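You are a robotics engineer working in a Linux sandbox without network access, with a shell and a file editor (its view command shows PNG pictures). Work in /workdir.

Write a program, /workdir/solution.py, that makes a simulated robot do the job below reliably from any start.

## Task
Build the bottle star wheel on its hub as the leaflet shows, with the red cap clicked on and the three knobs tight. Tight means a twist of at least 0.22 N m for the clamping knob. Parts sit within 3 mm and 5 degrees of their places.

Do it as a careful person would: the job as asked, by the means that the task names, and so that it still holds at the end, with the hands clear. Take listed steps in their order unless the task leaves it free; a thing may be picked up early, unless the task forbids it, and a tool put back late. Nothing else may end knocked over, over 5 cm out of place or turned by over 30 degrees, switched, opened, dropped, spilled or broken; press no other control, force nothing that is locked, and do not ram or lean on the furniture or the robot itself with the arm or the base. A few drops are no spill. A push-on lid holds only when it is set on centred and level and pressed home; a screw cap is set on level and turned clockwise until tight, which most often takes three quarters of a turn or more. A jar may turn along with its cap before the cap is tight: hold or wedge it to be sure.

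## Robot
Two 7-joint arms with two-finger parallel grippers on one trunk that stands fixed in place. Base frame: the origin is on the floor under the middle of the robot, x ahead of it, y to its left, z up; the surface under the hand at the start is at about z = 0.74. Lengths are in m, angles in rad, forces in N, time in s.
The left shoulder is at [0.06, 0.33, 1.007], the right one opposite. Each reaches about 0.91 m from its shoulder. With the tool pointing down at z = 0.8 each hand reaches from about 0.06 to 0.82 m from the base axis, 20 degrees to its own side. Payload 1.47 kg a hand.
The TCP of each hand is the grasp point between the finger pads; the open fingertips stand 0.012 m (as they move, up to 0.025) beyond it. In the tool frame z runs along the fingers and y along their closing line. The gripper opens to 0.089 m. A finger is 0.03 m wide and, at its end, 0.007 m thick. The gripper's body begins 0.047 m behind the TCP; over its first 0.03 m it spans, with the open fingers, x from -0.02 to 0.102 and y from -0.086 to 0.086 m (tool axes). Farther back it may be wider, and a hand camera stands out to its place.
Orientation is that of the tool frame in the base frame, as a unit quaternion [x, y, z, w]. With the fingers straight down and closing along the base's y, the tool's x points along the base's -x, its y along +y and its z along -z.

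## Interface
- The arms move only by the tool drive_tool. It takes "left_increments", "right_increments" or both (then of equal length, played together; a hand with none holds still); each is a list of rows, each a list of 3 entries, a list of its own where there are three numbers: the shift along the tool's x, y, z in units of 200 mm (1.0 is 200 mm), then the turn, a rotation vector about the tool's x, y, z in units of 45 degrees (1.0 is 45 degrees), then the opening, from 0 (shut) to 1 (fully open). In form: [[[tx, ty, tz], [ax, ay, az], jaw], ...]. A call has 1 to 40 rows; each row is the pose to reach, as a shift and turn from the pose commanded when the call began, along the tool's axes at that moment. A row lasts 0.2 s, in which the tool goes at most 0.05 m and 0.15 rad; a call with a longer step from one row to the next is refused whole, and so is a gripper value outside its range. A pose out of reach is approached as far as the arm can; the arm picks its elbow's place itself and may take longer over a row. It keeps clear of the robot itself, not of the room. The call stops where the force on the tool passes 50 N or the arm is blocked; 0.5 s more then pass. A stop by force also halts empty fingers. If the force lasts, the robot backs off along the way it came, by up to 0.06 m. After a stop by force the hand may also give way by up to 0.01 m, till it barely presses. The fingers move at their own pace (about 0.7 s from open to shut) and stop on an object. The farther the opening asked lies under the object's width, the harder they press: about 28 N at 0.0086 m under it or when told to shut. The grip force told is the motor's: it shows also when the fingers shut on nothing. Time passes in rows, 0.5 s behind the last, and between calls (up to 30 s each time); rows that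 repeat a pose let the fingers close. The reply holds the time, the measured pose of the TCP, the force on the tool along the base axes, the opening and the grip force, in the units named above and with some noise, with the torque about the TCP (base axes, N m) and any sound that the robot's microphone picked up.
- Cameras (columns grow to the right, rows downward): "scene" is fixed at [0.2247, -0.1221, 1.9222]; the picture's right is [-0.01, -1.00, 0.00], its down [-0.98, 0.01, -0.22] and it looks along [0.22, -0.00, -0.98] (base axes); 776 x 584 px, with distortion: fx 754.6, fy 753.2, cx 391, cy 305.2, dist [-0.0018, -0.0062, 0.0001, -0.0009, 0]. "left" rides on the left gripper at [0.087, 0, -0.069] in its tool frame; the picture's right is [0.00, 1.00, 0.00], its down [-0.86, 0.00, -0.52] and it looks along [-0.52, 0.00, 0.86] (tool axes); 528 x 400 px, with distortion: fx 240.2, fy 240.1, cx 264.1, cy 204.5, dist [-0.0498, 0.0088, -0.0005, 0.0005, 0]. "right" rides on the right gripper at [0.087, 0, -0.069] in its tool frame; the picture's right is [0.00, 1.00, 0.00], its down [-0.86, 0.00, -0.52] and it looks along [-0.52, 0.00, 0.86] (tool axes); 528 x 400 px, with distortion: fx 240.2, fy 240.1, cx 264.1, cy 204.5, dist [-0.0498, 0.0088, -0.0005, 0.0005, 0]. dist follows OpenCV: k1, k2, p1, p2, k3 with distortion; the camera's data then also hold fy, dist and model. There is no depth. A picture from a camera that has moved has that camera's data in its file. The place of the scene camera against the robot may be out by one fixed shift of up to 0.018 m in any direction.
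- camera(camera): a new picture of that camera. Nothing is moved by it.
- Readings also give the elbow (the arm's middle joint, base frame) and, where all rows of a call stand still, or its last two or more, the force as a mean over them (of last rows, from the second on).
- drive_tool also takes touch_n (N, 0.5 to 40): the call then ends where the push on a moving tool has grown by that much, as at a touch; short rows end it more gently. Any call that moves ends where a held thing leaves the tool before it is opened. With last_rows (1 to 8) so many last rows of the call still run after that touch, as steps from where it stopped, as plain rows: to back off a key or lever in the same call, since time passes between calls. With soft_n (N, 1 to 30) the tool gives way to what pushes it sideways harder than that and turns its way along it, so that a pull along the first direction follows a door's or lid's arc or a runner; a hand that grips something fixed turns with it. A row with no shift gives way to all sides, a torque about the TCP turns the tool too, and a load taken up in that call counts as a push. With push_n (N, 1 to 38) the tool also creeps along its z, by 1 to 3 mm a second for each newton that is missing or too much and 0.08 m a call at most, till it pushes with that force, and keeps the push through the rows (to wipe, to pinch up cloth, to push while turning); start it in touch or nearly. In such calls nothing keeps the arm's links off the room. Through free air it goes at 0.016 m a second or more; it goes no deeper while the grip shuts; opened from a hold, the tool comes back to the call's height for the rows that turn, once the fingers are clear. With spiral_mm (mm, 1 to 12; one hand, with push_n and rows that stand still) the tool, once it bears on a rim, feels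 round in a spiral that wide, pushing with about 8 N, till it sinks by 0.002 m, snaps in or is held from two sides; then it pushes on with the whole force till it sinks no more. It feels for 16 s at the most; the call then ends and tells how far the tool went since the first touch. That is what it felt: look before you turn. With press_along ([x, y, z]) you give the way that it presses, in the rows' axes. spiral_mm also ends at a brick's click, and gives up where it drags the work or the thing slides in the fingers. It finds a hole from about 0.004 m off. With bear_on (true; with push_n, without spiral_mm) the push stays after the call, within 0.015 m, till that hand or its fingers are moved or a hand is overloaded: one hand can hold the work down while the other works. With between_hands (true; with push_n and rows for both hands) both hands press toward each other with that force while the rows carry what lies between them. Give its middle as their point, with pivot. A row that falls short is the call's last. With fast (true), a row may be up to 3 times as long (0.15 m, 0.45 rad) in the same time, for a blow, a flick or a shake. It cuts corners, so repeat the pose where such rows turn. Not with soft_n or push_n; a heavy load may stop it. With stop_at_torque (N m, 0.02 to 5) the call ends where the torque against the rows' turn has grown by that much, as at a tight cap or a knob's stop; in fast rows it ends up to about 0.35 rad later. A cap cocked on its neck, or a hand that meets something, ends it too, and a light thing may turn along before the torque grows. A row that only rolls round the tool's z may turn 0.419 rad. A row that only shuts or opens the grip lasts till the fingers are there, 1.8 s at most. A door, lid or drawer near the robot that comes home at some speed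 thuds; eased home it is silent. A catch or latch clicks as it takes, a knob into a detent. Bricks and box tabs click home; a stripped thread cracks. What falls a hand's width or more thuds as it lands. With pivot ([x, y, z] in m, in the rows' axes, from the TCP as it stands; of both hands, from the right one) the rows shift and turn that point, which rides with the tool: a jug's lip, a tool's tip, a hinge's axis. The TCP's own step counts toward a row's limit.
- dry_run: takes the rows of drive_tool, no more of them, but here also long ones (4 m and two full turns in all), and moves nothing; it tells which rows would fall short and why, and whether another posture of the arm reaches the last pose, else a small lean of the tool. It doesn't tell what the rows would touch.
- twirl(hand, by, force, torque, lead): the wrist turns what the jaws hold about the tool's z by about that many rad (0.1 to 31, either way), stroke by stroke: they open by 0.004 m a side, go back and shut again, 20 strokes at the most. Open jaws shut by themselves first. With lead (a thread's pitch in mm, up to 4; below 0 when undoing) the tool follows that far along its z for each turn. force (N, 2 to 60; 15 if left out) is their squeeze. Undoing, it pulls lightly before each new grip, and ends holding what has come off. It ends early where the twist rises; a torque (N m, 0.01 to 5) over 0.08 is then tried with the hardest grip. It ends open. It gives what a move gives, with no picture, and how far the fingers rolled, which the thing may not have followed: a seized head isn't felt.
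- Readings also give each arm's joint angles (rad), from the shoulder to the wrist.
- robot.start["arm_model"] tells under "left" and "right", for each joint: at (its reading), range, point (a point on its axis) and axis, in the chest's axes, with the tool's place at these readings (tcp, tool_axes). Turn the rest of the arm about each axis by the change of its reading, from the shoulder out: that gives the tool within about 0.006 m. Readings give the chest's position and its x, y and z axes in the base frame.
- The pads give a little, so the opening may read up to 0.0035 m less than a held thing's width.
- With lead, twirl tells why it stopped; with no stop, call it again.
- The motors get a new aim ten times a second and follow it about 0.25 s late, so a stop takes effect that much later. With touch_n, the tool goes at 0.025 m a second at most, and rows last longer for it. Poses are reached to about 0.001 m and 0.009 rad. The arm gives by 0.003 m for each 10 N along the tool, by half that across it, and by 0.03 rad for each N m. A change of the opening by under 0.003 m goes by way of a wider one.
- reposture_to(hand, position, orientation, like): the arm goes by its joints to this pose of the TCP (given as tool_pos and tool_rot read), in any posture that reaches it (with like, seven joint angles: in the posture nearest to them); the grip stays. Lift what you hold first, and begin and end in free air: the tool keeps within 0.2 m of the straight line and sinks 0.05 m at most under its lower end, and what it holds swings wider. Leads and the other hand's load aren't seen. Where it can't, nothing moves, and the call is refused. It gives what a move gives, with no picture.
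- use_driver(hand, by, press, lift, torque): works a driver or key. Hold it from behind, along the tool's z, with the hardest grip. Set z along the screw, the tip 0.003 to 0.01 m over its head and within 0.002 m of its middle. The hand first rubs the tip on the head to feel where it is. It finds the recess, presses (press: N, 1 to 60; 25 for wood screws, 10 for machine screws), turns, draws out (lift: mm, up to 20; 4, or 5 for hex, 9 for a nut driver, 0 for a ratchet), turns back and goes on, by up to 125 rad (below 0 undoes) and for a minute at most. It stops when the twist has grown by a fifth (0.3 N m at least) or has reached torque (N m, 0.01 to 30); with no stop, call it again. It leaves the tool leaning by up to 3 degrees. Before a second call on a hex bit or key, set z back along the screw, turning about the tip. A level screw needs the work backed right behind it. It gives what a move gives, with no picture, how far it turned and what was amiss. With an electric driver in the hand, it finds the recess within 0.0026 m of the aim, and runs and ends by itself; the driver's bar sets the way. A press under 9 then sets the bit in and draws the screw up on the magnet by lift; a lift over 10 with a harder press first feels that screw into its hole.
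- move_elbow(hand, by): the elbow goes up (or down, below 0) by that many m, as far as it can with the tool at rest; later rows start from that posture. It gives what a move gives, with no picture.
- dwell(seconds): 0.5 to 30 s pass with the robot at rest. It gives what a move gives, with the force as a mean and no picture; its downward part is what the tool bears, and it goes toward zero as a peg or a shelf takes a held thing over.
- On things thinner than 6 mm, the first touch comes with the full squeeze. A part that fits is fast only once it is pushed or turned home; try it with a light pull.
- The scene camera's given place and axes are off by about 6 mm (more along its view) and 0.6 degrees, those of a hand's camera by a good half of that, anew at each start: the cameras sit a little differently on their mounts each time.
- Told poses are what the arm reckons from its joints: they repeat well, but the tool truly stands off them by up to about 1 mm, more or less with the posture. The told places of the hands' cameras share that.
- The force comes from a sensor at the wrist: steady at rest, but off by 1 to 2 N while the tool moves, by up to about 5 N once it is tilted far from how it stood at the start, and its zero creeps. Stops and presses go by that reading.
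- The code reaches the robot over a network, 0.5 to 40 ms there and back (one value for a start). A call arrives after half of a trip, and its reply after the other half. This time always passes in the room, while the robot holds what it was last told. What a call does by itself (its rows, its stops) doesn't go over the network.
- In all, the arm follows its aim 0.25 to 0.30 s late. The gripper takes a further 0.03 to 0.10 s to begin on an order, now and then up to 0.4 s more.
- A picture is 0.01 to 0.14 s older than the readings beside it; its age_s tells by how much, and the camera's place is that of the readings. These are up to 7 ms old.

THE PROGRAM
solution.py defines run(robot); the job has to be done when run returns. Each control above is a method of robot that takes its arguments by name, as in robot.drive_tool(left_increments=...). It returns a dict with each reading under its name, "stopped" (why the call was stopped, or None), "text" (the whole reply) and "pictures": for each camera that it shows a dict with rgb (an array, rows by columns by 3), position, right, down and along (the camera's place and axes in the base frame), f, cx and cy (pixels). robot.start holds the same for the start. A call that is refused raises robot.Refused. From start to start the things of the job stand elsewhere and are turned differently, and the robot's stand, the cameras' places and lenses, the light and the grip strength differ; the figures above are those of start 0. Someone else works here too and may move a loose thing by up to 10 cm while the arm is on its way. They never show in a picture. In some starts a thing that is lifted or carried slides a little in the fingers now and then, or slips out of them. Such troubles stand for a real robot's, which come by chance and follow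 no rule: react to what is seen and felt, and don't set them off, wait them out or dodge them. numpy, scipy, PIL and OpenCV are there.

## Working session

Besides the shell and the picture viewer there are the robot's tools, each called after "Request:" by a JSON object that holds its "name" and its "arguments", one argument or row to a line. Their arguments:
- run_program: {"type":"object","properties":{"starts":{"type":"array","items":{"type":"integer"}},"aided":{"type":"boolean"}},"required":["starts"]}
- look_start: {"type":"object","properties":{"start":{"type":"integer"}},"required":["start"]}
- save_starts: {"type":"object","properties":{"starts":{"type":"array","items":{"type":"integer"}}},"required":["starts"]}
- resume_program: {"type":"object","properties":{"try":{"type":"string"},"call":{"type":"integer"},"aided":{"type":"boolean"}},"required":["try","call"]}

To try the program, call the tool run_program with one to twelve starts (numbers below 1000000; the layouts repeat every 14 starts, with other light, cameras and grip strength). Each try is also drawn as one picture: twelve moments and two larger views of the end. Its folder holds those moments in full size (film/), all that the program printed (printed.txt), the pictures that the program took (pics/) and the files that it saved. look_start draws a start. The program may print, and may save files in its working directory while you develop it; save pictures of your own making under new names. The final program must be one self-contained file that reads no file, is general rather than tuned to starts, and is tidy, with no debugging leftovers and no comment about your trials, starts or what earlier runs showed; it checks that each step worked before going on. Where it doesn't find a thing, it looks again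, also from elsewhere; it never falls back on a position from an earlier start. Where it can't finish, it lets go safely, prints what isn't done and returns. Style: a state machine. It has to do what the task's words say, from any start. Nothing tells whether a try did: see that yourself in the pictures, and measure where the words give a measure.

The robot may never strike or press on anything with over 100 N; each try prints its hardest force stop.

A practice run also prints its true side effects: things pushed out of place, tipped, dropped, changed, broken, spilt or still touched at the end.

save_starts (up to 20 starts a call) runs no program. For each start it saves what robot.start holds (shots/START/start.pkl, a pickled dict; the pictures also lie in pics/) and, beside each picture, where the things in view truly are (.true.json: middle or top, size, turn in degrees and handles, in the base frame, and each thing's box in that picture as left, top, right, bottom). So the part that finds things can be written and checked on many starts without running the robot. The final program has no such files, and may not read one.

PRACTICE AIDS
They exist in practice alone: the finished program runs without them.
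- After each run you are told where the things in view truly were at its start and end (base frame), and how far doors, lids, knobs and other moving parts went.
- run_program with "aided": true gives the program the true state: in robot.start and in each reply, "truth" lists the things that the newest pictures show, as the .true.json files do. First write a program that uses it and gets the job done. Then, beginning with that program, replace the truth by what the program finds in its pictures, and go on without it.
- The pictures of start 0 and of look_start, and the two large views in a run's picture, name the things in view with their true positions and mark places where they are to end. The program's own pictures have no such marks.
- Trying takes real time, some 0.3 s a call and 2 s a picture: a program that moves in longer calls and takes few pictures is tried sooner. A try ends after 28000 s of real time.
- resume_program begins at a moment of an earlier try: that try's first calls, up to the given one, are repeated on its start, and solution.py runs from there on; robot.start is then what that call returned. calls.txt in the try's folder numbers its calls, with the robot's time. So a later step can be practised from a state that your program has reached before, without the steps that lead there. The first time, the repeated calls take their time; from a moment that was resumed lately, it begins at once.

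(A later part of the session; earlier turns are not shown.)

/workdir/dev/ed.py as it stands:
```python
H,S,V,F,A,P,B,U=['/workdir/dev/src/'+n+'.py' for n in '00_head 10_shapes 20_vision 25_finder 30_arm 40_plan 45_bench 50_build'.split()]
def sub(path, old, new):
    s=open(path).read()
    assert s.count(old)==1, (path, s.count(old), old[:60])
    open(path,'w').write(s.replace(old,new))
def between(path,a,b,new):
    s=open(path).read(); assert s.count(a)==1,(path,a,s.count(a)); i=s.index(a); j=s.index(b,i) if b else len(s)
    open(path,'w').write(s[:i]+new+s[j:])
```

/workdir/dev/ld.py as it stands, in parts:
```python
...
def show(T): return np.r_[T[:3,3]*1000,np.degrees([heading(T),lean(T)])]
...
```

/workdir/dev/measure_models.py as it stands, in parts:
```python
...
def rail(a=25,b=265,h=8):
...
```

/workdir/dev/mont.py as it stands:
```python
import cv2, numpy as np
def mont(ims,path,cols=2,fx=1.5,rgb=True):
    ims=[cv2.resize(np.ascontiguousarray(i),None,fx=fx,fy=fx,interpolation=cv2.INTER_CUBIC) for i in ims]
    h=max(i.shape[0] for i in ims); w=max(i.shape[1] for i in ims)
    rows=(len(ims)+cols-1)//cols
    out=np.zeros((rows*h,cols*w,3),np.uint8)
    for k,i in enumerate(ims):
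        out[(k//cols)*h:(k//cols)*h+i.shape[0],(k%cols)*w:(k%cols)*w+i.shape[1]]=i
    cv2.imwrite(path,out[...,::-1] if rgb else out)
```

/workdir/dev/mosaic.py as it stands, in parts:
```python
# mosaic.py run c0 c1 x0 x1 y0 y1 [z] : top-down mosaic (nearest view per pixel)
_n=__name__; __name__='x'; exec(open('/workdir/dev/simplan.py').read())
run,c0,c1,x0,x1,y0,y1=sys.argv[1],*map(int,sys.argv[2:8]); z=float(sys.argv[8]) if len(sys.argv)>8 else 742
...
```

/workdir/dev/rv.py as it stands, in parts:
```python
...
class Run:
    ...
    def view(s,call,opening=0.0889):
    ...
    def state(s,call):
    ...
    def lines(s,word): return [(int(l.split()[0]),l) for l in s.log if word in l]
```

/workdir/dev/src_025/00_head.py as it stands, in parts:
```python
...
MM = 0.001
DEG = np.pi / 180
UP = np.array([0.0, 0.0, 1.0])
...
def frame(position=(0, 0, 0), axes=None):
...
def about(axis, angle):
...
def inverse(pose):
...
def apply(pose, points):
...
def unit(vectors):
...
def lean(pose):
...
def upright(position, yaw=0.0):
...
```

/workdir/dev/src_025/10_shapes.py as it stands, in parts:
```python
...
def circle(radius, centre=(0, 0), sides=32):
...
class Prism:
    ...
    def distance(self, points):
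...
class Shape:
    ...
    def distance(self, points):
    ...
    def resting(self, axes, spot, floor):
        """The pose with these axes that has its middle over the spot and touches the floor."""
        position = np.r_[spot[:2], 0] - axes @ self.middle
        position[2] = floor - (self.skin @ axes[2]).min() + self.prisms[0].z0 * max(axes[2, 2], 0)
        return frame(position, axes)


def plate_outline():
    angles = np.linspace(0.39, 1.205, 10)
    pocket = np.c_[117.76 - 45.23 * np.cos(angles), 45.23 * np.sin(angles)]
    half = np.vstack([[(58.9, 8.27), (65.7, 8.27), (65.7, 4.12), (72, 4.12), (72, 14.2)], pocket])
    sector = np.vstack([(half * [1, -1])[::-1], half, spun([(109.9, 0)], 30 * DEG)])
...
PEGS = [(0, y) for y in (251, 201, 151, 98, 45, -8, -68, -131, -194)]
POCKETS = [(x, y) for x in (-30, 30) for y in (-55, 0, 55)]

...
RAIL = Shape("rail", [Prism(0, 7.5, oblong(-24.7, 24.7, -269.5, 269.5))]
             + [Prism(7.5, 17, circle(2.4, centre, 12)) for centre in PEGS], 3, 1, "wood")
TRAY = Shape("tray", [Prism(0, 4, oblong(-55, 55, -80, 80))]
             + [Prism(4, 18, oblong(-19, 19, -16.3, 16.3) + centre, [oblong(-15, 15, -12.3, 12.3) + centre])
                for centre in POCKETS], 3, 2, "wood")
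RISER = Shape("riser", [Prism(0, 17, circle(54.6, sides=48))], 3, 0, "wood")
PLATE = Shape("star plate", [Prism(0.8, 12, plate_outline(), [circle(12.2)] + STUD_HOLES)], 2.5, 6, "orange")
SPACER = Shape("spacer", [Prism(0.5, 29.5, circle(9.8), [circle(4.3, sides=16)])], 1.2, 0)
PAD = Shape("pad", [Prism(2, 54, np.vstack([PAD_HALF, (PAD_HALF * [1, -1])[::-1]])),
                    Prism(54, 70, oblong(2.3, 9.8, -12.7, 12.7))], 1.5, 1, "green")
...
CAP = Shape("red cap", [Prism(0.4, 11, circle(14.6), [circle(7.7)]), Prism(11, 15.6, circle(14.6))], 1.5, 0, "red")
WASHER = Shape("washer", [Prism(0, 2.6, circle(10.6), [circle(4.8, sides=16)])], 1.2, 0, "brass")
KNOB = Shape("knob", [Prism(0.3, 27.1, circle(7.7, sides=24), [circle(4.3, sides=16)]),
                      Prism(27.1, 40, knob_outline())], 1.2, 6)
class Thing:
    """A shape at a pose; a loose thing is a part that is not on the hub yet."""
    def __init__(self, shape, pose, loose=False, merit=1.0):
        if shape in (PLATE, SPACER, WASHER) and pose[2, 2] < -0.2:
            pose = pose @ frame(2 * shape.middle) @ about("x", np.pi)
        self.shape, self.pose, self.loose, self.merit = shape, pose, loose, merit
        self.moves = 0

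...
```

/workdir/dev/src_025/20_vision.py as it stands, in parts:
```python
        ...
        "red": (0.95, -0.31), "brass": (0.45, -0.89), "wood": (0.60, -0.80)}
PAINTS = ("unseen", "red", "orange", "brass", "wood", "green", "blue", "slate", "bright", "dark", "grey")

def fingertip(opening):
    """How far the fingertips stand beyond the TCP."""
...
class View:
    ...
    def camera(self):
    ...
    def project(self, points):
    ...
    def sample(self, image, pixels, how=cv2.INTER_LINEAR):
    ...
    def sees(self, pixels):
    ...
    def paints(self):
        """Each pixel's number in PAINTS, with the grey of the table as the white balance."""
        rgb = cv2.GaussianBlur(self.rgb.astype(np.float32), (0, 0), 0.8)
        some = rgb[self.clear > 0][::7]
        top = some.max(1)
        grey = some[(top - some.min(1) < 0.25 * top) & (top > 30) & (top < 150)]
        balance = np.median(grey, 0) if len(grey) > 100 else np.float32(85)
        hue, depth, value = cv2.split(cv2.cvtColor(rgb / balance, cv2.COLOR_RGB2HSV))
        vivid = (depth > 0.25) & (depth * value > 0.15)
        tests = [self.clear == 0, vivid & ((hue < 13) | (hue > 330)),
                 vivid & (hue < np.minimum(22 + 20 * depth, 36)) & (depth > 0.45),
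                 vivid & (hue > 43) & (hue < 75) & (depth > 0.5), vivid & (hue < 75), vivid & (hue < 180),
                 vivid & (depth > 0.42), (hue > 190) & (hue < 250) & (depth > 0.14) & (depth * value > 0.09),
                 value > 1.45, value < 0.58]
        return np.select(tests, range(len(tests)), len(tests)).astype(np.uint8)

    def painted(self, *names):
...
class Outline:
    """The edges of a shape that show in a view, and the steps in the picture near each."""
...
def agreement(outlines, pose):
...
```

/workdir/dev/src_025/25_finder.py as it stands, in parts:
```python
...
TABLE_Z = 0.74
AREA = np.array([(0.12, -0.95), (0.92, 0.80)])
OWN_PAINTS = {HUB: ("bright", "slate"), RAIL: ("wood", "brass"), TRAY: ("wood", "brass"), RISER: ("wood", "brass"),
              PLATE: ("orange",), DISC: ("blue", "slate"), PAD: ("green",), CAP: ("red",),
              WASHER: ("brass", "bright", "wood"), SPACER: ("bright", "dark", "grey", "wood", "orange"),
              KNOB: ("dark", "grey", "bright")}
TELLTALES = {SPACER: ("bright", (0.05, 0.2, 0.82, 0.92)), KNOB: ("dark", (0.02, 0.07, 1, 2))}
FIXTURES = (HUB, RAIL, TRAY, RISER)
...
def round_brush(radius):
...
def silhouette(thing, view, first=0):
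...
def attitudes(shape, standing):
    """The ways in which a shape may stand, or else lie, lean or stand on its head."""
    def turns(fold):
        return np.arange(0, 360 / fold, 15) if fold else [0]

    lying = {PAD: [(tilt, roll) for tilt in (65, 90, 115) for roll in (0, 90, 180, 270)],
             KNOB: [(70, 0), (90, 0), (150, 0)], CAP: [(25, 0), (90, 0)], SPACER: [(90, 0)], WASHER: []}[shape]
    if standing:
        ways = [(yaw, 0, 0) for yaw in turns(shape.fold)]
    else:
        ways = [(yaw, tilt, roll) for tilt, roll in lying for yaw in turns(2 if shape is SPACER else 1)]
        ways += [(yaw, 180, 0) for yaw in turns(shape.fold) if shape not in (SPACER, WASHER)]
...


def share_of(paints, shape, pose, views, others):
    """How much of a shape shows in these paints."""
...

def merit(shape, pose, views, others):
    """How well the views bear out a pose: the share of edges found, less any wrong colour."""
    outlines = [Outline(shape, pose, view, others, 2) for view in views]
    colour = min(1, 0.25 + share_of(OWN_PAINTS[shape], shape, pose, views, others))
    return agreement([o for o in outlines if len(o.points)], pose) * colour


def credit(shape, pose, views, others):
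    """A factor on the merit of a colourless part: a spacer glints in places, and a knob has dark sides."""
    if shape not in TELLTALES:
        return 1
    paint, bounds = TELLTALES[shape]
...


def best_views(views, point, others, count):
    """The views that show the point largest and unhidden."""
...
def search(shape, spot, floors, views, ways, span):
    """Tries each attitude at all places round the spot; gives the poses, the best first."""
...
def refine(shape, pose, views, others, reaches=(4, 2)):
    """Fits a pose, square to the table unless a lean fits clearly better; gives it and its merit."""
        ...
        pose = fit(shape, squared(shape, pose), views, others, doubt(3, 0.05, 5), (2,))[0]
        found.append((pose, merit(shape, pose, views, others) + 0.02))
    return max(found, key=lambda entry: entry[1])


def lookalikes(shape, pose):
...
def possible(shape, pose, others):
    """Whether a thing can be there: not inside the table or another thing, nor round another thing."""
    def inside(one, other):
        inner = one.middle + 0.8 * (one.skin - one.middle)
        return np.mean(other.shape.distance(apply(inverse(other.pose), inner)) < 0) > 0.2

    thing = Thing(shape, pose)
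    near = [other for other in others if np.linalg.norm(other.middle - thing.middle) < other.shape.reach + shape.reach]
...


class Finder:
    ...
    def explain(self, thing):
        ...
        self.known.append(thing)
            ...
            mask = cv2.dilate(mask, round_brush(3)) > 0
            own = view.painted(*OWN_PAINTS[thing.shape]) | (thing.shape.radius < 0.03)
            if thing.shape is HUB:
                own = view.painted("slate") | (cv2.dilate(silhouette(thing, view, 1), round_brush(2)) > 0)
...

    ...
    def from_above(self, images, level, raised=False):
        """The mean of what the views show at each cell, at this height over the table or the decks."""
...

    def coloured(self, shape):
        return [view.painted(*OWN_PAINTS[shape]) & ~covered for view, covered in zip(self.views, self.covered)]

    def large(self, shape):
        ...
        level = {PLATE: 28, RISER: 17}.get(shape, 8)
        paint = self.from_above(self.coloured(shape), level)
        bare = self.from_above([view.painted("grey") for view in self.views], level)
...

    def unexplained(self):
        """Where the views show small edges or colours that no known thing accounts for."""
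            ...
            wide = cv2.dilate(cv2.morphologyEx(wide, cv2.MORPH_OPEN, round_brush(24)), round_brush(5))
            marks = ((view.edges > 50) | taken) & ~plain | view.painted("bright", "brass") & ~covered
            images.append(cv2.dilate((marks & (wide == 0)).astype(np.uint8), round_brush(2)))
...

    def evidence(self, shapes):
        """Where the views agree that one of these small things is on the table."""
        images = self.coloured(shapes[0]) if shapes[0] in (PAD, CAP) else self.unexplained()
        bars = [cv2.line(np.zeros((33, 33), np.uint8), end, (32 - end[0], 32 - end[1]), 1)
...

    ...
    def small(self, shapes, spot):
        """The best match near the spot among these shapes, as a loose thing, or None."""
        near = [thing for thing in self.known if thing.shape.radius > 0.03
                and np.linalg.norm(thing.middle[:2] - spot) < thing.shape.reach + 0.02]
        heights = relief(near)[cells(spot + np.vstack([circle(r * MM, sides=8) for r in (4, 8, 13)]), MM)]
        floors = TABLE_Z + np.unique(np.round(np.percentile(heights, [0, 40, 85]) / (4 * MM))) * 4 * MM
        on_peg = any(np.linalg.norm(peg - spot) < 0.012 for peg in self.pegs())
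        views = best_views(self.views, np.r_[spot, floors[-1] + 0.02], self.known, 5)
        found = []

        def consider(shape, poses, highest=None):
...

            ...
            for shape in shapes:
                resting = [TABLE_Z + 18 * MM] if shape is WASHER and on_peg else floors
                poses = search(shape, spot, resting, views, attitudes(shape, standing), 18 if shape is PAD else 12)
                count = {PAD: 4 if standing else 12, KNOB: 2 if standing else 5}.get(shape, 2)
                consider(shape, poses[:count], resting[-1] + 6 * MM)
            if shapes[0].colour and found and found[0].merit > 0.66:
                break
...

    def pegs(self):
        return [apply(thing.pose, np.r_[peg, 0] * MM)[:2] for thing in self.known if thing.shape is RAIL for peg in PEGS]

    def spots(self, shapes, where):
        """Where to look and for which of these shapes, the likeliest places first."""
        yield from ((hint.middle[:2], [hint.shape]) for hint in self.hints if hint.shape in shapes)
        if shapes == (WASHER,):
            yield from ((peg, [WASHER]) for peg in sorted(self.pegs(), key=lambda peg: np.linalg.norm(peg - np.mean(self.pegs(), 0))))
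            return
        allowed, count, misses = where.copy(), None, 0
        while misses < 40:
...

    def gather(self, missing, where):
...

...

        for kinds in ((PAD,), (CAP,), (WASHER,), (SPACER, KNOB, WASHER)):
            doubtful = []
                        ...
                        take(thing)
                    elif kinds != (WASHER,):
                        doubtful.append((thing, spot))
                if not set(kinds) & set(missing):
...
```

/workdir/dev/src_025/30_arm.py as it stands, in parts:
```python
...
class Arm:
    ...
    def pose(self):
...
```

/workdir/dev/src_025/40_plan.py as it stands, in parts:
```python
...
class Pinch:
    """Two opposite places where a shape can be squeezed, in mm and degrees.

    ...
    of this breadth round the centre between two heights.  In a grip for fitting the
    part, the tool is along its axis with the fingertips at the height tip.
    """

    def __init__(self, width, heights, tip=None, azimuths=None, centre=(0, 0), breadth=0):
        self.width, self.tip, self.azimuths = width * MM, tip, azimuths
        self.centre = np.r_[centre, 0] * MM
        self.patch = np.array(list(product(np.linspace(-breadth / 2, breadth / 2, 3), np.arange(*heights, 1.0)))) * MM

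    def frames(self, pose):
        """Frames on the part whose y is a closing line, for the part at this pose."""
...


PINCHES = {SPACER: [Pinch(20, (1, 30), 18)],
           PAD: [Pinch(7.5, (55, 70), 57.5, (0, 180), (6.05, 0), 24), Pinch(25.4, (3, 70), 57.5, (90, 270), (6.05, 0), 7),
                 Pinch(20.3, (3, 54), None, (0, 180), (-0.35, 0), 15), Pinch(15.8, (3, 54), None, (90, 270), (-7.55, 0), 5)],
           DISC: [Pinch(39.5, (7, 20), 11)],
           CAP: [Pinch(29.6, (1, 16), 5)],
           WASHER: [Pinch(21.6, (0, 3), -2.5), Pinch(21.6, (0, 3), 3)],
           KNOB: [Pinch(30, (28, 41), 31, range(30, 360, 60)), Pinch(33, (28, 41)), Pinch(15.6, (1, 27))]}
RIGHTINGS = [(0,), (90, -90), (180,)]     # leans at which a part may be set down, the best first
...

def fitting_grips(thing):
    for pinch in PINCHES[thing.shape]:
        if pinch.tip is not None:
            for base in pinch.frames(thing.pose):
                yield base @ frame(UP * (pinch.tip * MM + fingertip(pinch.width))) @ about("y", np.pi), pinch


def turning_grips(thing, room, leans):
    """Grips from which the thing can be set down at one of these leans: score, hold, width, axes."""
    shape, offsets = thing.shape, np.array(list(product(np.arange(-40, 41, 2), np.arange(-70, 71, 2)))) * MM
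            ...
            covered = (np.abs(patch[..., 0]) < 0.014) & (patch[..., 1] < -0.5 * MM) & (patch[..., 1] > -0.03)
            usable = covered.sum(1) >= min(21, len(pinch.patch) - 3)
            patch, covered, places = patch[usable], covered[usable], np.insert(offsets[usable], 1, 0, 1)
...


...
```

View /workdir/view/a.png

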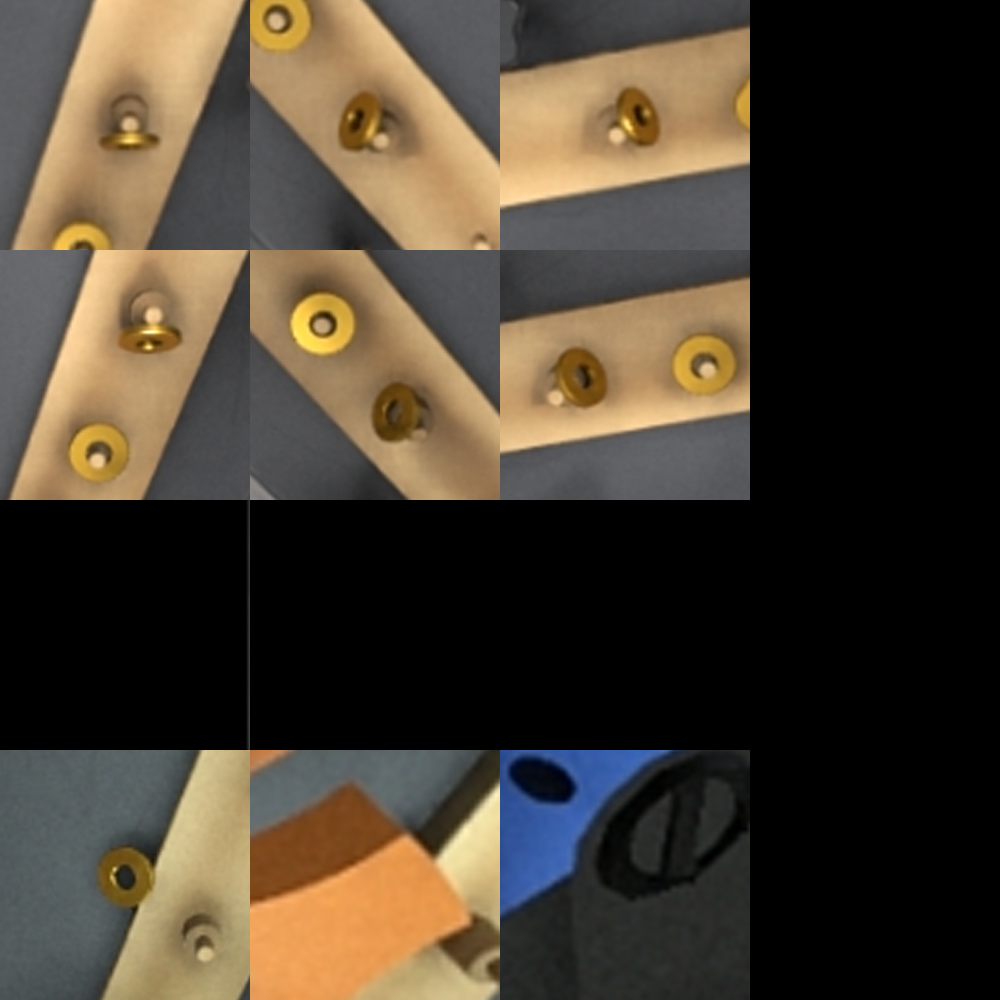

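```bash
cd /workdir; cat > /tmp/w1.py <<'EOF'
_n=__name__; __name__='x'; exec(open('/workdir/dev/simplan.py').read())
def hsv(v):
    rgb = cv2.GaussianBlur(v.rgb.astype(np.float32), (0, 0), 0.8)
    some = rgb[v.clear > 0][::7]; top = some.max(1)
    grey = some[(top - some.min(1) < 0.25 * top) & (top > 30) & (top < 150)]
    return cv2.cvtColor(rgb / np.median(grey, 0), cv2.COLOR_RGB2HSV)
def stats(R,t,c0,c1,others,tag):
    V=best_views([R.view(c) for c in R.files if c0<=c<=c1],t.middle,others,4); out=[]
    for v in V:
        pts=apply(t.pose,np.c_[circle(7.7*MM,sides=24),np.full(24,1.3*MM)]); h=v.sample(hsv(v),v.project(pts))
        out.append('h%.0f s%.2f b%.1f'%(np.median(h[:,0]),np.median(h[:,1]),np.mean(v.sample(v.paints,v.project(pts),cv2.INTER_NEAREST)==PAINTS.index('brass'))))
    print(R.start,tag,'|'.join(out),'share %.2f'%share_of(['brass'],WASHER,t.pose,V,others))
for name in '025_start70 025_start71 025_start74 025_start79 025_start81 025_start82 025_start83 026_start19 026_start21 026_start24'.split():
    R=Run(name); st=R.state(R.states[0]); R.mounts.update(st['mounts']); W=[t for t in st['T'] if t.shape is WASHER]; rail=[t for t in st['T'] if t.shape is RAIL][0]
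    first=R.lines(' large ')[0][0]
    stats(R,W[0],0,first,[],'washer'); stats(R,Thing(WASHER,rail.pose@frame((0.005,-0.1,0.007))),0,first,[],'   wood')
R=Run('026_start19'); R.mounts.update(R.state(800)['mounts']); V=[R.view(c) for c in R.files if 727<=c<=736]
best=max((refine(WASHER,WASHER.resting((upright(0,y*DEG)@about('y',65*DEG))[:3,:3],(0.380,-0.016),0.747),V,[]) for y in range(0,360,30)),key=lambda e:e[1]); print(show(best[0]),best[1])
stats(R,Thing(WASHER,best[0]),727,736,[],'steep'); stats(R,Thing(WASHER,best[0]),740,801,[],'steep')
R=Run('026_start21'); st=R.state(860); R.mounts.update(st['mounts']); w=[t for t in st['T'] if t.shape is WASHER and t.loose][0]; stats(R,w,839,847,[],'lean'); stats(R,w,775,838,[],'lean')
R=Run('026_start17'); st=R.state(920); R.mounts.update(st['mounts']); w=[t for t in st['T'] if t.shape is WASHER and t.loose][0]; stats(R,w,851,918,[],'flat')
EOF
python3 /tmp/w1.py
```

```text
70 washer h42 s0.74 b0.0|h42 s0.71 b0.0|h49 s0.67 b1.0|h51 s0.49 b0.5 share 0.35
70    wood h35 s0.48 b0.0|h35 s0.48 b0.0|h35 s0.48 b0.0|h35 s0.48 b0.0 share 0.00
71 washer h42 s0.72 b0.0|h42 s0.72 b0.0|h47 s0.62 b1.0|h42 s0.69 b0.1 share 0.21
71    wood h35 s0.46 b0.0|h35 s0.46 b0.0|h35 s0.46 b0.0|h35 s0.46 b0.0 share 0.00
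74 washer h41 s0.74 b0.0|h42 s0.72 b0.0|h42 s0.72 b0.0|h51 s0.51 b0.5 share 0.14
74    wood h35 s0.48 b0.0|h35 s0.48 b0.0|h34 s0.49 b0.0|h36 s0.48 b0.0 share 0.00
79 washer h42 s0.71 b0.0|h41 s0.73 b0.0|h43 s0.70 b0.2|h40 s0.72 b0.0 share 0.04
79    wood h34 s0.47 b0.0|h34 s0.47 b0.0|h33 s0.48 b0.0|h34 s0.45 b0.0 share 0.00
81 washer h41 s0.75 b0.0|h41 s0.74 b0.0|h61 s0.26 b0.0|h43 s0.67 b0.3 share 0.03
81    wood h35 s0.48 b0.0|h34 s0.49 b0.0|h35 s0.46 b0.0|h35 s0.48 b0.0 share 0.00
82 washer h41 s0.74 b0.0|h42 s0.72 b0.0|h42 s0.73 b0.0|h42 s0.72 b0.0 share 0.00
82    wood h33 s0.49 b0.0|h33 s0.47 b0.0|h34 s0.50 b0.0|h33 s0.50 b0.0 share 0.00
83 washer h42 s0.72 b0.0|h42 s0.72 b0.0|h43 s0.69 b0.7|h39 s0.74 b0.0 share 0.05
83    wood h35 s0.48 b0.0|h35 s0.48 b0.0|h35 s0.47 b0.0|h35 s0.48 b0.0 share 0.00
19 washer h42 s0.72 b0.0|h42 s0.72 b0.0|h43 s0.71 b0.2|h40 s0.74 b0.0 share 0.03
19    wood h35 s0.47 b0.0|h35 s0.47 b0.0|h33 s0.50 b0.0|h35 s0.48 b0.0 share 0.00
21 washer h41 s0.74 b0.0|h45 s0.67 b1.0|h41 s0.74 b0.0|h49 s0.58 b1.0 share 0.39
21    wood h34 s0.48 b0.0|h34 s0.47 b0.0|h34 s0.47 b0.0|h34 s0.49 b0.0 share 0.00
24 washer h41 s0.74 b0.0|h45 s0.68 b1.0|h40 s0.78 b0.0|h43 s0.70 b0.4 share 0.18
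24    wood h36 s0.48 b0.0|h35 s0.47 b0.0|h35 s0.47 b0.0|h36 s0.48 b0.0 share 0.00
[377.69 -16.38 756.93 111.63  55.39] 0.42343916536850407
19 steep h36 s0.82 b0.0|h35 s0.83 b0.0|h36 s0.70 b0.0 share 0.00
19 steep h36 s0.73 b0.0|h36 s0.88 b0.0|h38 s0.65 b0.0|h35 s0.81 b0.0 share 0.00
21 lean h40 s0.81 b0.0|h40 s0.78 b0.0|h37 s0.81 b0.0 share 0.00
21 lean h40 s0.79 b0.0|h35 s0.84 b0.0|h38 s0.75 b0.0|h41 s0.73 b0.0 share 0.01
17 flat h41 s0.71 b0.0|h43 s0.68 b0.5|h42 s0.70 b0.0|h25 s0.74 b0.0 share 0.09
```

```bash
cd /workdir; cat > /tmp/w2.py <<'EOF'
exec(open('/tmp/w1.py').read().split('def stats')[0])
Hs={}
for name in '025_start70 025_start71 025_start74 025_start79 025_start81 025_start82 025_start83 026_start19 026_start21 026_start24 020_start45 020_start47 020_start50 021_start63'.split():
    R=Run(name); st=R.state(R.states[0]); R.mounts.update(st['mounts']); first=R.lines(' large ')[0][0]; T=st['T']; out={}
    for c in [c for c in R.files if c<=first][::2]:
        v=R.view(c); h=hsv(v); m={t:silhouette(t,v) for t in T if t.shape in (PLATE,RAIL,TRAY,RISER,WASHER)}
        wm=sum(cv2.dilate(m[t],round_brush(4)) for t in m if t.shape is WASHER); pm=sum(cv2.dilate(m[t],round_brush(4)) for t in m if t.shape is PLATE)
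        for t in m:
            k='plate' if t.shape is PLATE else 'washer' if t.shape is WASHER else 'wood'
            mask=(cv2.erode(m[t],round_brush(1))>0)&(v.clear>0)&(h[...,1]>0.4)&(h[...,0]<75)&(h[...,0]>13)
            if k=='wood': mask&=(wm==0)&(pm==0)
            out.setdefault(k,[]).append(h[mask])
    s=''
    for k,x in out.items():
        x=np.vstack(x); brass=((x[:,0]>33.5)&(x[:,1]>0.62))|((x[:,0]>40)&(x[:,1]>0.5))
        s+=' %s h%s s%s b%.3f'%(k,np.percentile(x[:,0],[2,50,98]).round().astype(int),np.percentile(x[:,1],[50,98]).round(2),brass.mean())
    print(R.start,s)
EOF
python3 /tmp/w2.py
```

```text
70  plate h[22 25 27] s[0.72 0.87] b0.000 wood h[31 34 37] s[0.45 0.62] b0.002 washer h[35 41 43] s[0.7  0.82] b0.834
71  plate h[22 27 31] s[0.7  0.85] b0.000 wood h[30 34 36] s[0.45 0.67] b0.001 washer h[34 40 57] s[0.69 0.77] b0.752
74  plate h[22 25 27] s[0.73 0.86] b0.000 wood h[30 34 37] s[0.46 0.65] b0.001 washer h[35 41 50] s[0.69 0.81] b0.875
79  plate h[21 27 30] s[0.69 0.84] b0.000 wood h[30 34 37] s[0.45 0.62] b0.000 washer h[34 40 43] s[0.7  0.81] b0.811
81  plate h[22 25 28] s[0.7  0.85] b0.000 wood h[30 34 37] s[0.46 0.64] b0.001 washer h[34 40 48] s[0.68 0.82] b0.830
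82  plate h[23 26 28] s[0.74 0.88] b0.000 wood h[31 35 37] s[0.46 0.59] b0.002 washer h[35 41 57] s[0.68 0.77] b0.777
83  plate h[22 26 28] s[0.73 0.84] b0.000 wood h[31 35 37] s[0.45 0.59] b0.000 washer h[35 41 67] s[0.68 0.77] b0.720
19  plate h[22 25 30] s[0.74 0.87] b0.000 wood h[31 34 36] s[0.45 0.62] b0.000 washer h[35 40 43] s[0.7  0.82] b0.854
21  plate h[22 26 32] s[0.7  0.83] b0.000 wood h[31 34 37] s[0.45 0.59] b0.000 washer h[35 41 50] s[0.65 0.79] b0.863
24  plate h[22 27 34] s[0.71 0.88] b0.021 wood h[31 35 37] s[0.45 0.64] b0.007 washer h[35 41 50] s[0.67 0.85] b0.848
45  plate h[20 25 27] s[0.72 0.86] b0.000 wood h[30 35 37] s[0.46 0.65] b0.002 washer h[34 40 45] s[0.7  0.83] b0.841
47  plate h[23 25 26] s[0.77 0.87] b0.000 wood h[31 34 37] s[0.46 0.6 ] b0.000 washer h[35 41 48] s[0.71 0.81] b0.870
50  plate h[22 26 28] s[0.69 0.84] b0.000 wood h[31 35 37] s[0.45 0.59] b0.000 washer h[35 42 57] s[0.67 0.77] b0.817
63  plate h[21 27 33] s[0.67 0.83] b0.000 wood h[31 34 37] s[0.45 0.61] b0.001 washer h[35 41 50] s[0.68 0.81] b0.869
```

```bash
cd /workdir; cp -r dev/src dev/src_c7; cat > /tmp/w3.py <<'EOF'
exec(open('/tmp/w1.py').read().split('def stats')[0])
for name in '026_start24 021_start63 026_start21'.split():
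    R=Run(name); st=R.state(R.states[0]); R.mounts.update(st['mounts']); first=R.lines(' large ')[0][0]; T=st['T']; out=[]
    for c in [c for c in R.files if c<=first]:
        v=R.view(c); h=hsv(v)
        for t in T:
            if t.shape is PLATE:
                mask=(cv2.erode(silhouette(t,v),round_brush(1))>0)&(v.clear>0)&(h[...,1]>0.62)&(h[...,0]<75)&(h[...,0]>33.5); out.append(np.c_[v.rgb[mask],h[mask]])
    x=np.vstack(out); print(name,len(x),np.percentile(x,[5,50,95],axis=0).round(2).tolist())
# cap hollow
def dark(pose,v,z):
    out=[]
    for r in (3.5,11.5):
        q=v.project(apply(pose,np.c_[circle(r*MM,sides=12),np.full(12,z)])); out.append(np.median(v.sample(v.tones,q)[:,0]))
    return out[0]/out[1]
for name in '025_start70 025_start71 025_start74 025_start79 025_start81 025_start82 025_start83 026_start22'.split():
    R=Run(name); st=R.state(R.states[0]); R.mounts.update(st['mounts']); first=R.lines(' large ')[0][0]; t=[t for t in st['T'] if t.shape is CAP][0]
    V=best_views([R.view(c) for c in R.files if c<=first],t.middle,[],5)
    print(name,np.array([dark(t.pose,v,CAP.height) for v in V]).round(2))
EOF
python3 /tmp/w3.py; grep "cap\|set down\|seen" runs/026_start22/log.txt | awk '$1>600' | cut -c1-150 | head -24
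```

```text
026_start24 2168 [[252.0, 162.0, 65.0, 33.51, 0.65, 2.47], [255.0, 166.0, 70.0, 33.64, 0.68, 2.48], [255.0, 169.0, 76.0, 33.98, 0.7, 2.49]]
021_start63 12403 [[253.0, 180.0, 86.0, 33.67, 0.64, 2.61], [255.0, 183.0, 90.0, 34.27, 0.65, 2.62], [255.0, 185.0, 93.0, 35.0, 0.67, 2.62]]
610 1003 small red cap [ 431. -272.1 753.6 65.7 86.1] 0.741
610 1003 PLAN right red cap [ 431. -272.1 753.6 65.7 86.1] -> [ 499.4 -186.3 754.4 169.3 90. ] table w 29.6 droop 0 tool [ 439.4 -270.6 774.1 49.3 164
614 1011   seen [-0.33 -0.35 -0.21 -7.82 5.08 22.13] 0.613 [0.65]
632 1042 small red cap [ 497.1 -202.6 755. -9.4 90. ] 0.643
632 1042 PLAN right red cap [ 497.1 -202.6 755. -9.4 90. ] -> [ 528. -207.1 754.5 -129.4 90. ] table w 29.6 droop 0 tool [ 498.4 -194.7 769.7 -99.4 18
636 1052   seen [-0.25 -0.19 -0.2 31.59 -2.78 12.83] 0.537 [0.56]
655 1085 small red cap [ 527.8 -206.9 754.9 -130.1 90. ] 0.696
655 1085 PLAN right red cap [ 527.8 -206.9 754.9 -130.1 90. ] -> [ 534. -212. 740. 71.5 0. ] table w 29.6 droop 0 tool [ 549.4 -225. 771.7 -40. 150. ]
659 1090   seen [-0.33 0.07 -0.52 3.1 5.25 -2.04] 0.745 [0.76]
672 1110   set down [-0.06 -0.92 0.21 -1.21 0.68 14.92] 0.592
672 1110 PLAN right red cap [ 533.9 -212.9 740.2 72.3 0.1] -> [580.6 -49.3 850. 60. 0. ] seat w 29.6 droop 0 tool [ 534. -212.9 769.9 -105. 179.9] til
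677 1121   seen [ 0.04 0.5 0.49 31.49 -22.23 19.95] 0.756 [0.79]
701 1163 == press_cap
706 1172 TROUBLE the red cap did not click on 
715 1183   set down [ 0.07 -1.15 0.01 5.33 2.18 -4.57] 0.763
715 1183 PLAN right red cap [ 534. -213.6 740.7 73.2 2.3] -> [580.6 -49.3 850. 60. 0. ] seat w 29.6 droop 0 tool [ 533.5 -214.6 770.4 30. 177.7] tilt 
719 1191   seen [ -0.5 -0.71 -1.09 -27.14 42.43 15.05] 0.655 [0.72]
719 1191 PLAN right red cap [ 533.6 -214.3 739.6 74. 1.4] -> [580.6 -49.3 850. 0. 0. ] seat w 29.6 droop 0 tool [ 534.3 -214.5 769.3 -120. 178.6] tilt
723 1199   seen [ 0.6 0.55 0.92 17.84 -42.73 11.04] 0.731 [0.77]
762 1294 TROUBLE the red cap does not go onto its seat 
773 1312   set down [ 0.28 -0.35 0.09 8.24 -5.21 19.09] 0.743
773 1312 PLAN right red cap [ 534.4 -214.1 740.6 75.8 2.4] -> [580.6 -49.3 850. 90. 0. ] seat w 29.6 droop 0 tool [ 533.7 -215.1 770.3 -30. 177.6] til
777 1319   seen [-0.56 0.09 -0.79 -5.49 34.13 23.53] 0.705 [0.77]
820 1412 TROUBLE the red cap does not go onto its seat Traceback (most recent call last):
  File "/tmp/w3.py", line 9, in <module>
    x=np.vstack(out); print(name,len(x),np.percentile(x,[5,50,95],axis=0).round(2).tolist())
                                        ~~~~~~~~~~~~~^^^^^^^^^^^^^^^^^^^^
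    return _quantile_unchecked(
        a, q, axis, out, overwrite_input, method, keepdims, weights)
    return _ureduce(a,
                    func=_quantile_ureduce_func,
    ...<5 lines>...
                    overwrite_input=overwrite_input,
                    method=method)
    r = func(a, **kwargs)
    result = _quantile(arr,
                       quantiles=q,
    ...<2 lines>...
                       out=out,
                       weights=wgt)
    slices_having_nans = np.isnan(arr[-1, ...])
                                  ~~~^^^^^^^^^
IndexError: index -1 is out of bounds for axis 0 with size 0
```

```bash
cd /workdir; cat > /tmp/w3.py <<'EOF'
exec(open('/tmp/w1.py').read().split('def stats')[0])
def dark(pose,v,z):
    out=[]
    for r in (3.5,11.5):
        q=v.project(apply(pose,np.c_[circle(r*MM,sides=12),np.full(12,z)])); out.append(np.median(v.sample(v.tones,q)[:,0]))
    s=unit(v.camera[:3,3]-pose[:3,3])@pose[:3,2]
    return '%.2f(%.1f)'%(out[0]/out[1],s)
for name in '025_start70 025_start71 025_start74 025_start79 025_start81 025_start82 025_start83 026_start22'.split():
    R=Run(name); st=R.state(R.states[0]); R.mounts.update(st['mounts']); first=R.lines(' large ')[0][0]; t=[t for t in st['T'] if t.shape is CAP][0]
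    V=best_views([R.view(c) for c in R.files if c<=first],t.middle,[],5)
    print(name,*[dark(t.pose,v,CAP.height) for v in V])
for c0,c1,c in ((600,610,610),(611,614,610),(624,632,632),(633,636,632),(647,655,655),(656,659,655),(670,677,672),(713,723,719)):
    t=[t for t in R.state(c)['T'] if t.shape is CAP][0]; V=[R.view(k) for k in R.files if c0<=k<=c1]
    print(c,'lean %.0f'%(lean(t.pose)/DEG),*[dark(t.pose,v,CAP.height if (v.camera[:3,3]-t.middle)@t.pose[:3,2]>0 else 0) for v in V])
EOF
python3 /tmp/w3.py
```

```text
025_start70 1.02(0.9) 0.99(0.8) 1.01(0.7) 1.00(0.4) 1.01(0.4)
025_start71 1.00(1.0) 1.00(1.0) 1.03(0.8) 1.03(0.8) 0.98(0.8)
025_start74 1.01(1.0) 1.01(1.0) 1.03(0.8) 1.05(0.7) 1.03(0.8)
025_start79 1.00(1.0) 1.01(0.9) 0.99(0.9) 1.03(0.9) 1.06(0.8)
025_start81 0.99(1.0) 1.03(0.9) 1.01(0.9) 1.00(0.8) 1.08(0.7)
025_start82 1.01(1.0) 1.00(0.9) 1.09(0.9) 0.99(0.9) 1.00(0.8)
025_start83 1.01(0.9) 1.00(0.8)
026_start22 1.00(1.0) 1.02(0.9) 1.00(0.9) 1.01(0.8) 1.05(0.8)
610 lean 86 0.95(0.2) 0.96(0.4) 1.04(0.1)
610 lean 86 0.97(0.6) 0.97(0.6)
632 lean 90 0.89(-0.3) 0.75(0.3) 0.92(0.2)
632 lean 90 1.02(-0.5) 0.99(-0.5)
655 lean 90 0.98(-0.3) 1.07(0.1) 0.73(0.4)
655 lean 90 0.22(0.8) 0.24(0.9)
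672 lean 0 0.50(1.0) 0.31(0.8) 0.28(0.9)
719 lean 1 0.31(0.9) 0.18(0.8) 0.22(0.9) 0.38(0.8) 0.33(0.9)
```

```bash
cd /workdir; cat > /tmp/e1.py <<'EOF'
exec(open('/workdir/dev/ed.py').read())
sub(S,'''        return frame(position, axes)


def plate_outline''','''        return frame(position, axes)

    def turned_over(self, pose):
        return pose @ frame(2 * self.middle) @ about("x", np.pi)


def plate_outline''')
sub(S,'''            pose = pose @ frame(2 * shape.middle) @ about("x", np.pi)
''','''            pose = shape.turned_over(pose)
''')
sub(V,'''PAINTS = ("unseen", "red", "orange", "brass", "wood",''','''PAINTS = ("unseen", "red", "brass", "orange", "wood",''')
sub(V,'''        tests = [self.clear == 0, vivid & ((hue < 13) | (hue > 330)),
                 vivid & (hue < np.minimum(22 + 20 * depth, 36)) & (depth > 0.45),
                 vivid & (hue > 43) & (hue < 75) & (depth > 0.5), vivid & (hue < 75), vivid & (hue < 180),
                 vivid & (depth > 0.42), (hue > 190)''','''        golden = (hue > 40) & (depth > 0.5) | (hue > 33.5) & (depth > 0.62) & (rgb[..., 0] < 245)
        tests = [self.clear == 0, vivid & ((hue < 13) | (hue > 330)), vivid & golden & (hue < 75),
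                 vivid & (hue < np.minimum(22 + 20 * depth, 36)) & (depth > 0.45), vivid & (hue < 75), vivid & (hue < 180),
                 vivid & (depth > 0.42), (hue > 190)''')
sub(F,'''RAIL: ("wood", "brass"), TRAY: ("wood", "brass"), RISER: ("wood", "brass"),''','''RAIL: ("wood",), TRAY: ("wood",), RISER: ("wood",),''')
sub(F,'''SPACER: ("bright", "dark", "grey", "wood", "orange"),''','''SPACER: ("bright", "dark", "grey", "wood", "brass", "orange"),''')
sub(F,'''TELLTALES = {SPACER: ("bright", (0.05, 0.2, 0.82, 0.92)), KNOB: ("dark", (0.02, 0.07, 1, 2))}''',
'''TELLTALES = {SPACER: ("bright", (0.05, 0.2, 0.82, 0.92)), KNOB: ("dark", (0.02, 0.07, 1, 2)),
             WASHER: ("brass", (0.05, 0.2, 1, 2))}''')
between(F,'''    lying = {PAD:''','''    if standing:''','''    lying = {PAD: list(product((65, 90, 115), (0, 90, 180, 270))), KNOB: [(70, 0), (90, 0), (150, 0)],
             CAP: [(25, 0), (90, 0)], SPACER: [(45, 0), (68, 0), (90, 0)], WASHER: [(25, 0), (50, 0), (75, 0)]}[shape]
''')
sub(F,'''for yaw in turns(2 if shape is SPACER else 1)]''','''for yaw in turns(2 if (shape, tilt) == (SPACER, 90) else 1)]''')
sub(F,'''def merit(shape, pose, views, others):
    """How well the views bear out a pose: the share of edges found, less any wrong colour."""
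    outlines = [Outline(shape, pose, view, others, 2) for view in views]
    colour = min(1, 0.25 + share_of(OWN_PAINTS[shape], shape, pose, views, others))
    return agreement([o for o in outlines if len(o.points)], pose) * colour
''','''def right_way_round(pose, views):
    """A factor on the merit of the cap: its open end has a dark middle, and its closed end has none."""
    votes = 0
    for view in views:
        facing = unit(view.camera[:3, 3] - pose[:3, 3]) @ pose[:3, 2]
        rings = view.project(apply(pose, [np.c_[circle(radius * MM), np.full(32, CAP.height * (facing > 0))] for radius in (3.5, 11.5)]))
        middle, rim = np.median(view.sample(view.tones, rings)[..., 0], 1) + 1
        votes += facing ** 3 * np.clip(middle / rim - 0.85, -0.15, 0.15) * view.sees(rings).all()
    return np.interp(votes, (-0.02, 0), (0.3, 1))


def merit(shape, pose, views, others):
    """How well the views bear out a pose: the share of edges found, less any wrong colour."""
    outlines = [Outline(shape, pose, view, others, 2) for view in views]
    colour = min(1, 0.25 + share_of(OWN_PAINTS[shape], shape, pose, views, others))
    return agreement([o for o in outlines if len(o.points)], pose) * colour * (right_way_round(pose, views) if shape is CAP else 1)
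''')
sub(F,'''    """A factor on the merit of a colourless part: a spacer glints in places, and a knob has dark sides."""''',
'''    """A factor on the merit of a plain part: a spacer glints in places, a knob has dark sides, a washer is golden."""''')
sub(F,'''        found.append((pose, merit(shape, pose, views, others) + 0.02))
''','''        found.append((pose, merit(shape, pose, views, others) + 0.02))
    if shape is CAP:
        found.append((CAP.turned_over(pose), merit(CAP, CAP.turned_over(pose), views, others)))
''')
sub(F,'''    """Whether a thing can be there: not inside the table or another thing, nor round another thing."""
    def inside(one, other):
        inner = one.middle + 0.8 * (one.skin - one.middle)
        return np.mean(other.shape.distance(apply(inverse(other.pose), inner)) < 0) > 0.2
''','''    """Whether a thing can be there: not inside the table or another thing, nor round another thing."""
    def inside(one, other):
        inner = one.middle + 0.8 * (one.skin - one.middle)
        twins = one.shape is other.shape and np.linalg.norm(one.middle - other.middle) < 9 * MM
        return twins or np.mean(other.shape.distance(apply(inverse(other.pose), inner)) < 0) > 0.2
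''')
sub(F,'''            own = view.painted(*OWN_PAINTS[thing.shape]) | (thing.shape.radius < 0.03)
''','''            own = view.painted(*OWN_PAINTS[thing.shape]) | ~view.painted("brass") & (thing.shape.radius < 0.03)
''')
sub(F,'''    def coloured(self, shape):
        return [view.painted(*OWN_PAINTS[shape]) & ~covered for view, covered in zip(self.views, self.covered)]
''','''    def coloured(self, *paints):
        return [view.painted(*paints) & ~covered for view, covered in zip(self.views, self.covered)]
''')
sub(F,'''self.from_above(self.coloured(shape), level)''','''self.from_above(self.coloured(*OWN_PAINTS[shape]), level)''')
sub(F,'''view.painted("bright", "brass") & ~covered''','''view.painted("bright") & ~covered''')
sub(F,'''        images = self.coloured(shapes[0]) if shapes[0] in (PAD, CAP) else self.unexplained()''','''        images = self.coloured(shapes[0].colour) if shapes[0].colour else self.unexplained()''')
sub(F,'''        near = [thing for thing in self.known if thing.shape.radius > 0.03
''','''        near = [thing for thing in self.known if (thing.shape.radius > 0.03 or thing.shape is CAP)
''')
sub(F,'''        on_peg = any(np.linalg.norm(peg - spot) < 0.012 for peg in self.pegs())
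''','''        if WASHER in shapes and any(thing.shape is RAIL for thing in near):
            floors = np.union1d(floors, TABLE_Z + PEG_SHOULDER)
''')
sub(F,'''                resting = [TABLE_Z + 18 * MM] if shape is WASHER and on_peg else floors
                poses = search(shape, spot, resting, views, attitudes(shape, standing), 18 if shape is PAD else 12)
                count = {PAD: 4 if standing else 12, KNOB: 2 if standing else 5}.get(shape, 2)
                consider(shape, poses[:count], resting[-1] + 6 * MM)
''','''                poses = search(shape, spot, floors, views, attitudes(shape, standing), 18 if shape is PAD else 12)
                consider(shape, poses[:(4 if standing else 12) if shape is PAD else (2 if standing else 5)], floors[-1] + 6 * MM)
''')
between(F,'''    def pegs(self):''','''    def spots(''','')
between(F,'''        if shapes == (WASHER,):''','''        allowed, count''','')
sub(F,'''(WASHER,), (SPACER, KNOB, WASHER)):''','''(WASHER,), (SPACER, KNOB)):''')
sub(F,'''                    elif kinds != (WASHER,):
''','''                    else:
''')
sub(S,'''POCKETS = [''','''PEG_SHOULDER = 0.018     # where a washer rests on its peg
POCKETS = [''')
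# planner
sub(P,'''    part, the tool is along its axis with the fingertips at the height tip.
    """

    def __init__(self, width, heights, tip=None, azimuths=None, centre=(0, 0), breadth=0):
        self.width, self.tip, self.azimuths = width * MM, tip, azimuths
''','''    part, the fingertips cross its axis at the height tip; in each of the stances the
    tool slants by so much from that axis, and stands so far aside of it.
    """

    def __init__(self, width, heights, tip=None, azimuths=None, centre=(0, 0), breadth=0, stances=((0, 0),)):
        self.width, self.tip, self.azimuths, self.stances = width * MM, tip, azimuths, stances
''')
sub(P,'''           WASHER: [Pinch(21.6, (0, 3), -2.5), Pinch(21.6, (0, 3), 3)],''','''           WASHER: [Pinch(21.6, (0, 3), -2.5),
                    Pinch(21.6, (0, 3), 3, stances=((0, 0), (0, 10), (0, -10), (20, 12), (-20, -12), (40, 11), (-40, -11)))],''')
between(P,'''def fitting_grips(thing):''','''def turning_grips''','''def fitting_grips(thing):
    """Holds from which the thing can be fitted, with their widths, in groups from the best to the worst."""
    for pinch in PINCHES[thing.shape]:
        for slant, aside in pinch.stances if pinch.tip is not None else ():
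            tool = frame(UP * pinch.tip * MM) @ about("y", np.pi + slant * DEG) @ frame((aside * MM, 0, -fingertip(pinch.width)))
            yield [base @ tool for base in pinch.frames(thing.pose)], pinch.width


''')
sub(P,'''covered.sum(1) >= min(21, len(pinch.patch) - 3)''','''covered.sum(1) >= min(14, len(pinch.patch) - 3)''')
EOF
python3 /tmp/e1.py; cat dev/t_all.py; cat dev/ld.py | head -30
```

```text
# replay first sweeps; compare with the cached layout
_n=__name__; __name__='x'; exec(open('/workdir/dev/simplan.py').read())
for name in sys.argv[1:]:
    R=Run(name); V,hub=sweep_views(R); t0=time.time(); F,things=large_of(V,hub); top,wall=F.ground(hub.middle)
    got=F.gather(SMALL,cv2.dilate(np.uint8(top),round_brush(4))>0); truth=[t for t in bench_of(R.start%14).things if t.shape in SMALL]
    bad=[g for g in got if not any(x.shape is g.shape and np.linalg.norm(x.middle-g.middle)<0.012 for x in truth)]
    print(name,'L',R.start%14,len(got),'%.0fs'%(time.time()-t0),'min merit %.2f'%min(g.merit for g in got),'BAD',[(g.shape.name,(g.middle*1e3).round(),round(g.merit,2)) for g in bad],flush=True)
import glob,pickle,sys,time,json
for _f in sorted(glob.glob("/workdir/dev/src/*.py"))+["/workdir/dev/devhooks.py"]: exec(compile(open(_f).read(),_f,'exec'))
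sys.path.insert(0,'/workdir/dev')
from mont import mont
np.set_printoptions(precision=2,suppress=True,linewidth=180)
def overlay(view,items,zoom=4,half=60,others=(),centre=None,flip=False):
    c=view.project(apply(items[0][1],items[0][0].middle)) if centre is None else np.array(centre)
    x0,y0=np.round(c-half).astype(int)
    im=cv2.warpAffine(view.rgb,np.array([[zoom,0,-x0*zoom],[0,zoom,-y0*zoom]],float),(int(2*half*zoom),int(2*half*zoom)),flags=cv2.INTER_CUBIC)
    for sh,T in items:
        o=Outline(sh,T,view,others,2); r,w=o.match(T,1.5)
        for p,ww in zip(o.pixels,w):
            cv2.circle(im,tuple(np.round((p-[x0,y0])*zoom).astype(int)),1,(0,255,255) if ww>0.4 else (255,0,255),-1)
    return im[::-1,::-1] if flip else im
def show(T): return np.r_[T[:3,3]*1000,np.degrees([heading(T),lean(T)])]
def shots(run):
    out=[]
    for s in pickle.load(open(glob.glob(f'/workdir/runs/{run}*/shots.pkl')[0],'rb')):
        C=s['tool']@CAMERA
        v=View(dict(right=C[:3,0],down=C[:3,1],along=C[:3,2],position=C[:3,3],f=s['focal'][0],fy=s['focal'][1],cx=s['centre'][0],cy=s['centre'][1],dist=s['lens'],rgb=s['rgb']),s['hand'],s['opening'],{s['hand']:s['mount']})
        v.tag=s['tag']; out.append(v)
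    return out
def rectify(v,x0,x1,y0,y1,z,mmpx=0.5,grid=0.01):
    xs=np.arange(x1,x0,-mmpx*MM); ys=np.arange(y1,y0,-mmpx*MM)
    P=np.stack(np.broadcast_arrays(xs[:,None],ys[None,:],z),-1); px=v.project(P).astype(np.float32)
    im=cv2.remap(v.rgb,px,None,cv2.INTER_CUBIC)
    if grid:
        for x in np.arange(np.ceil(x0/grid),x1/grid)*grid:
            for y in np.arange(np.ceil(y0/grid),y1/grid)*grid:
                big=abs(x/0.05-round(x/0.05))<1e-6 and abs(y/0.05-round(y/0.05))<1e-6
```

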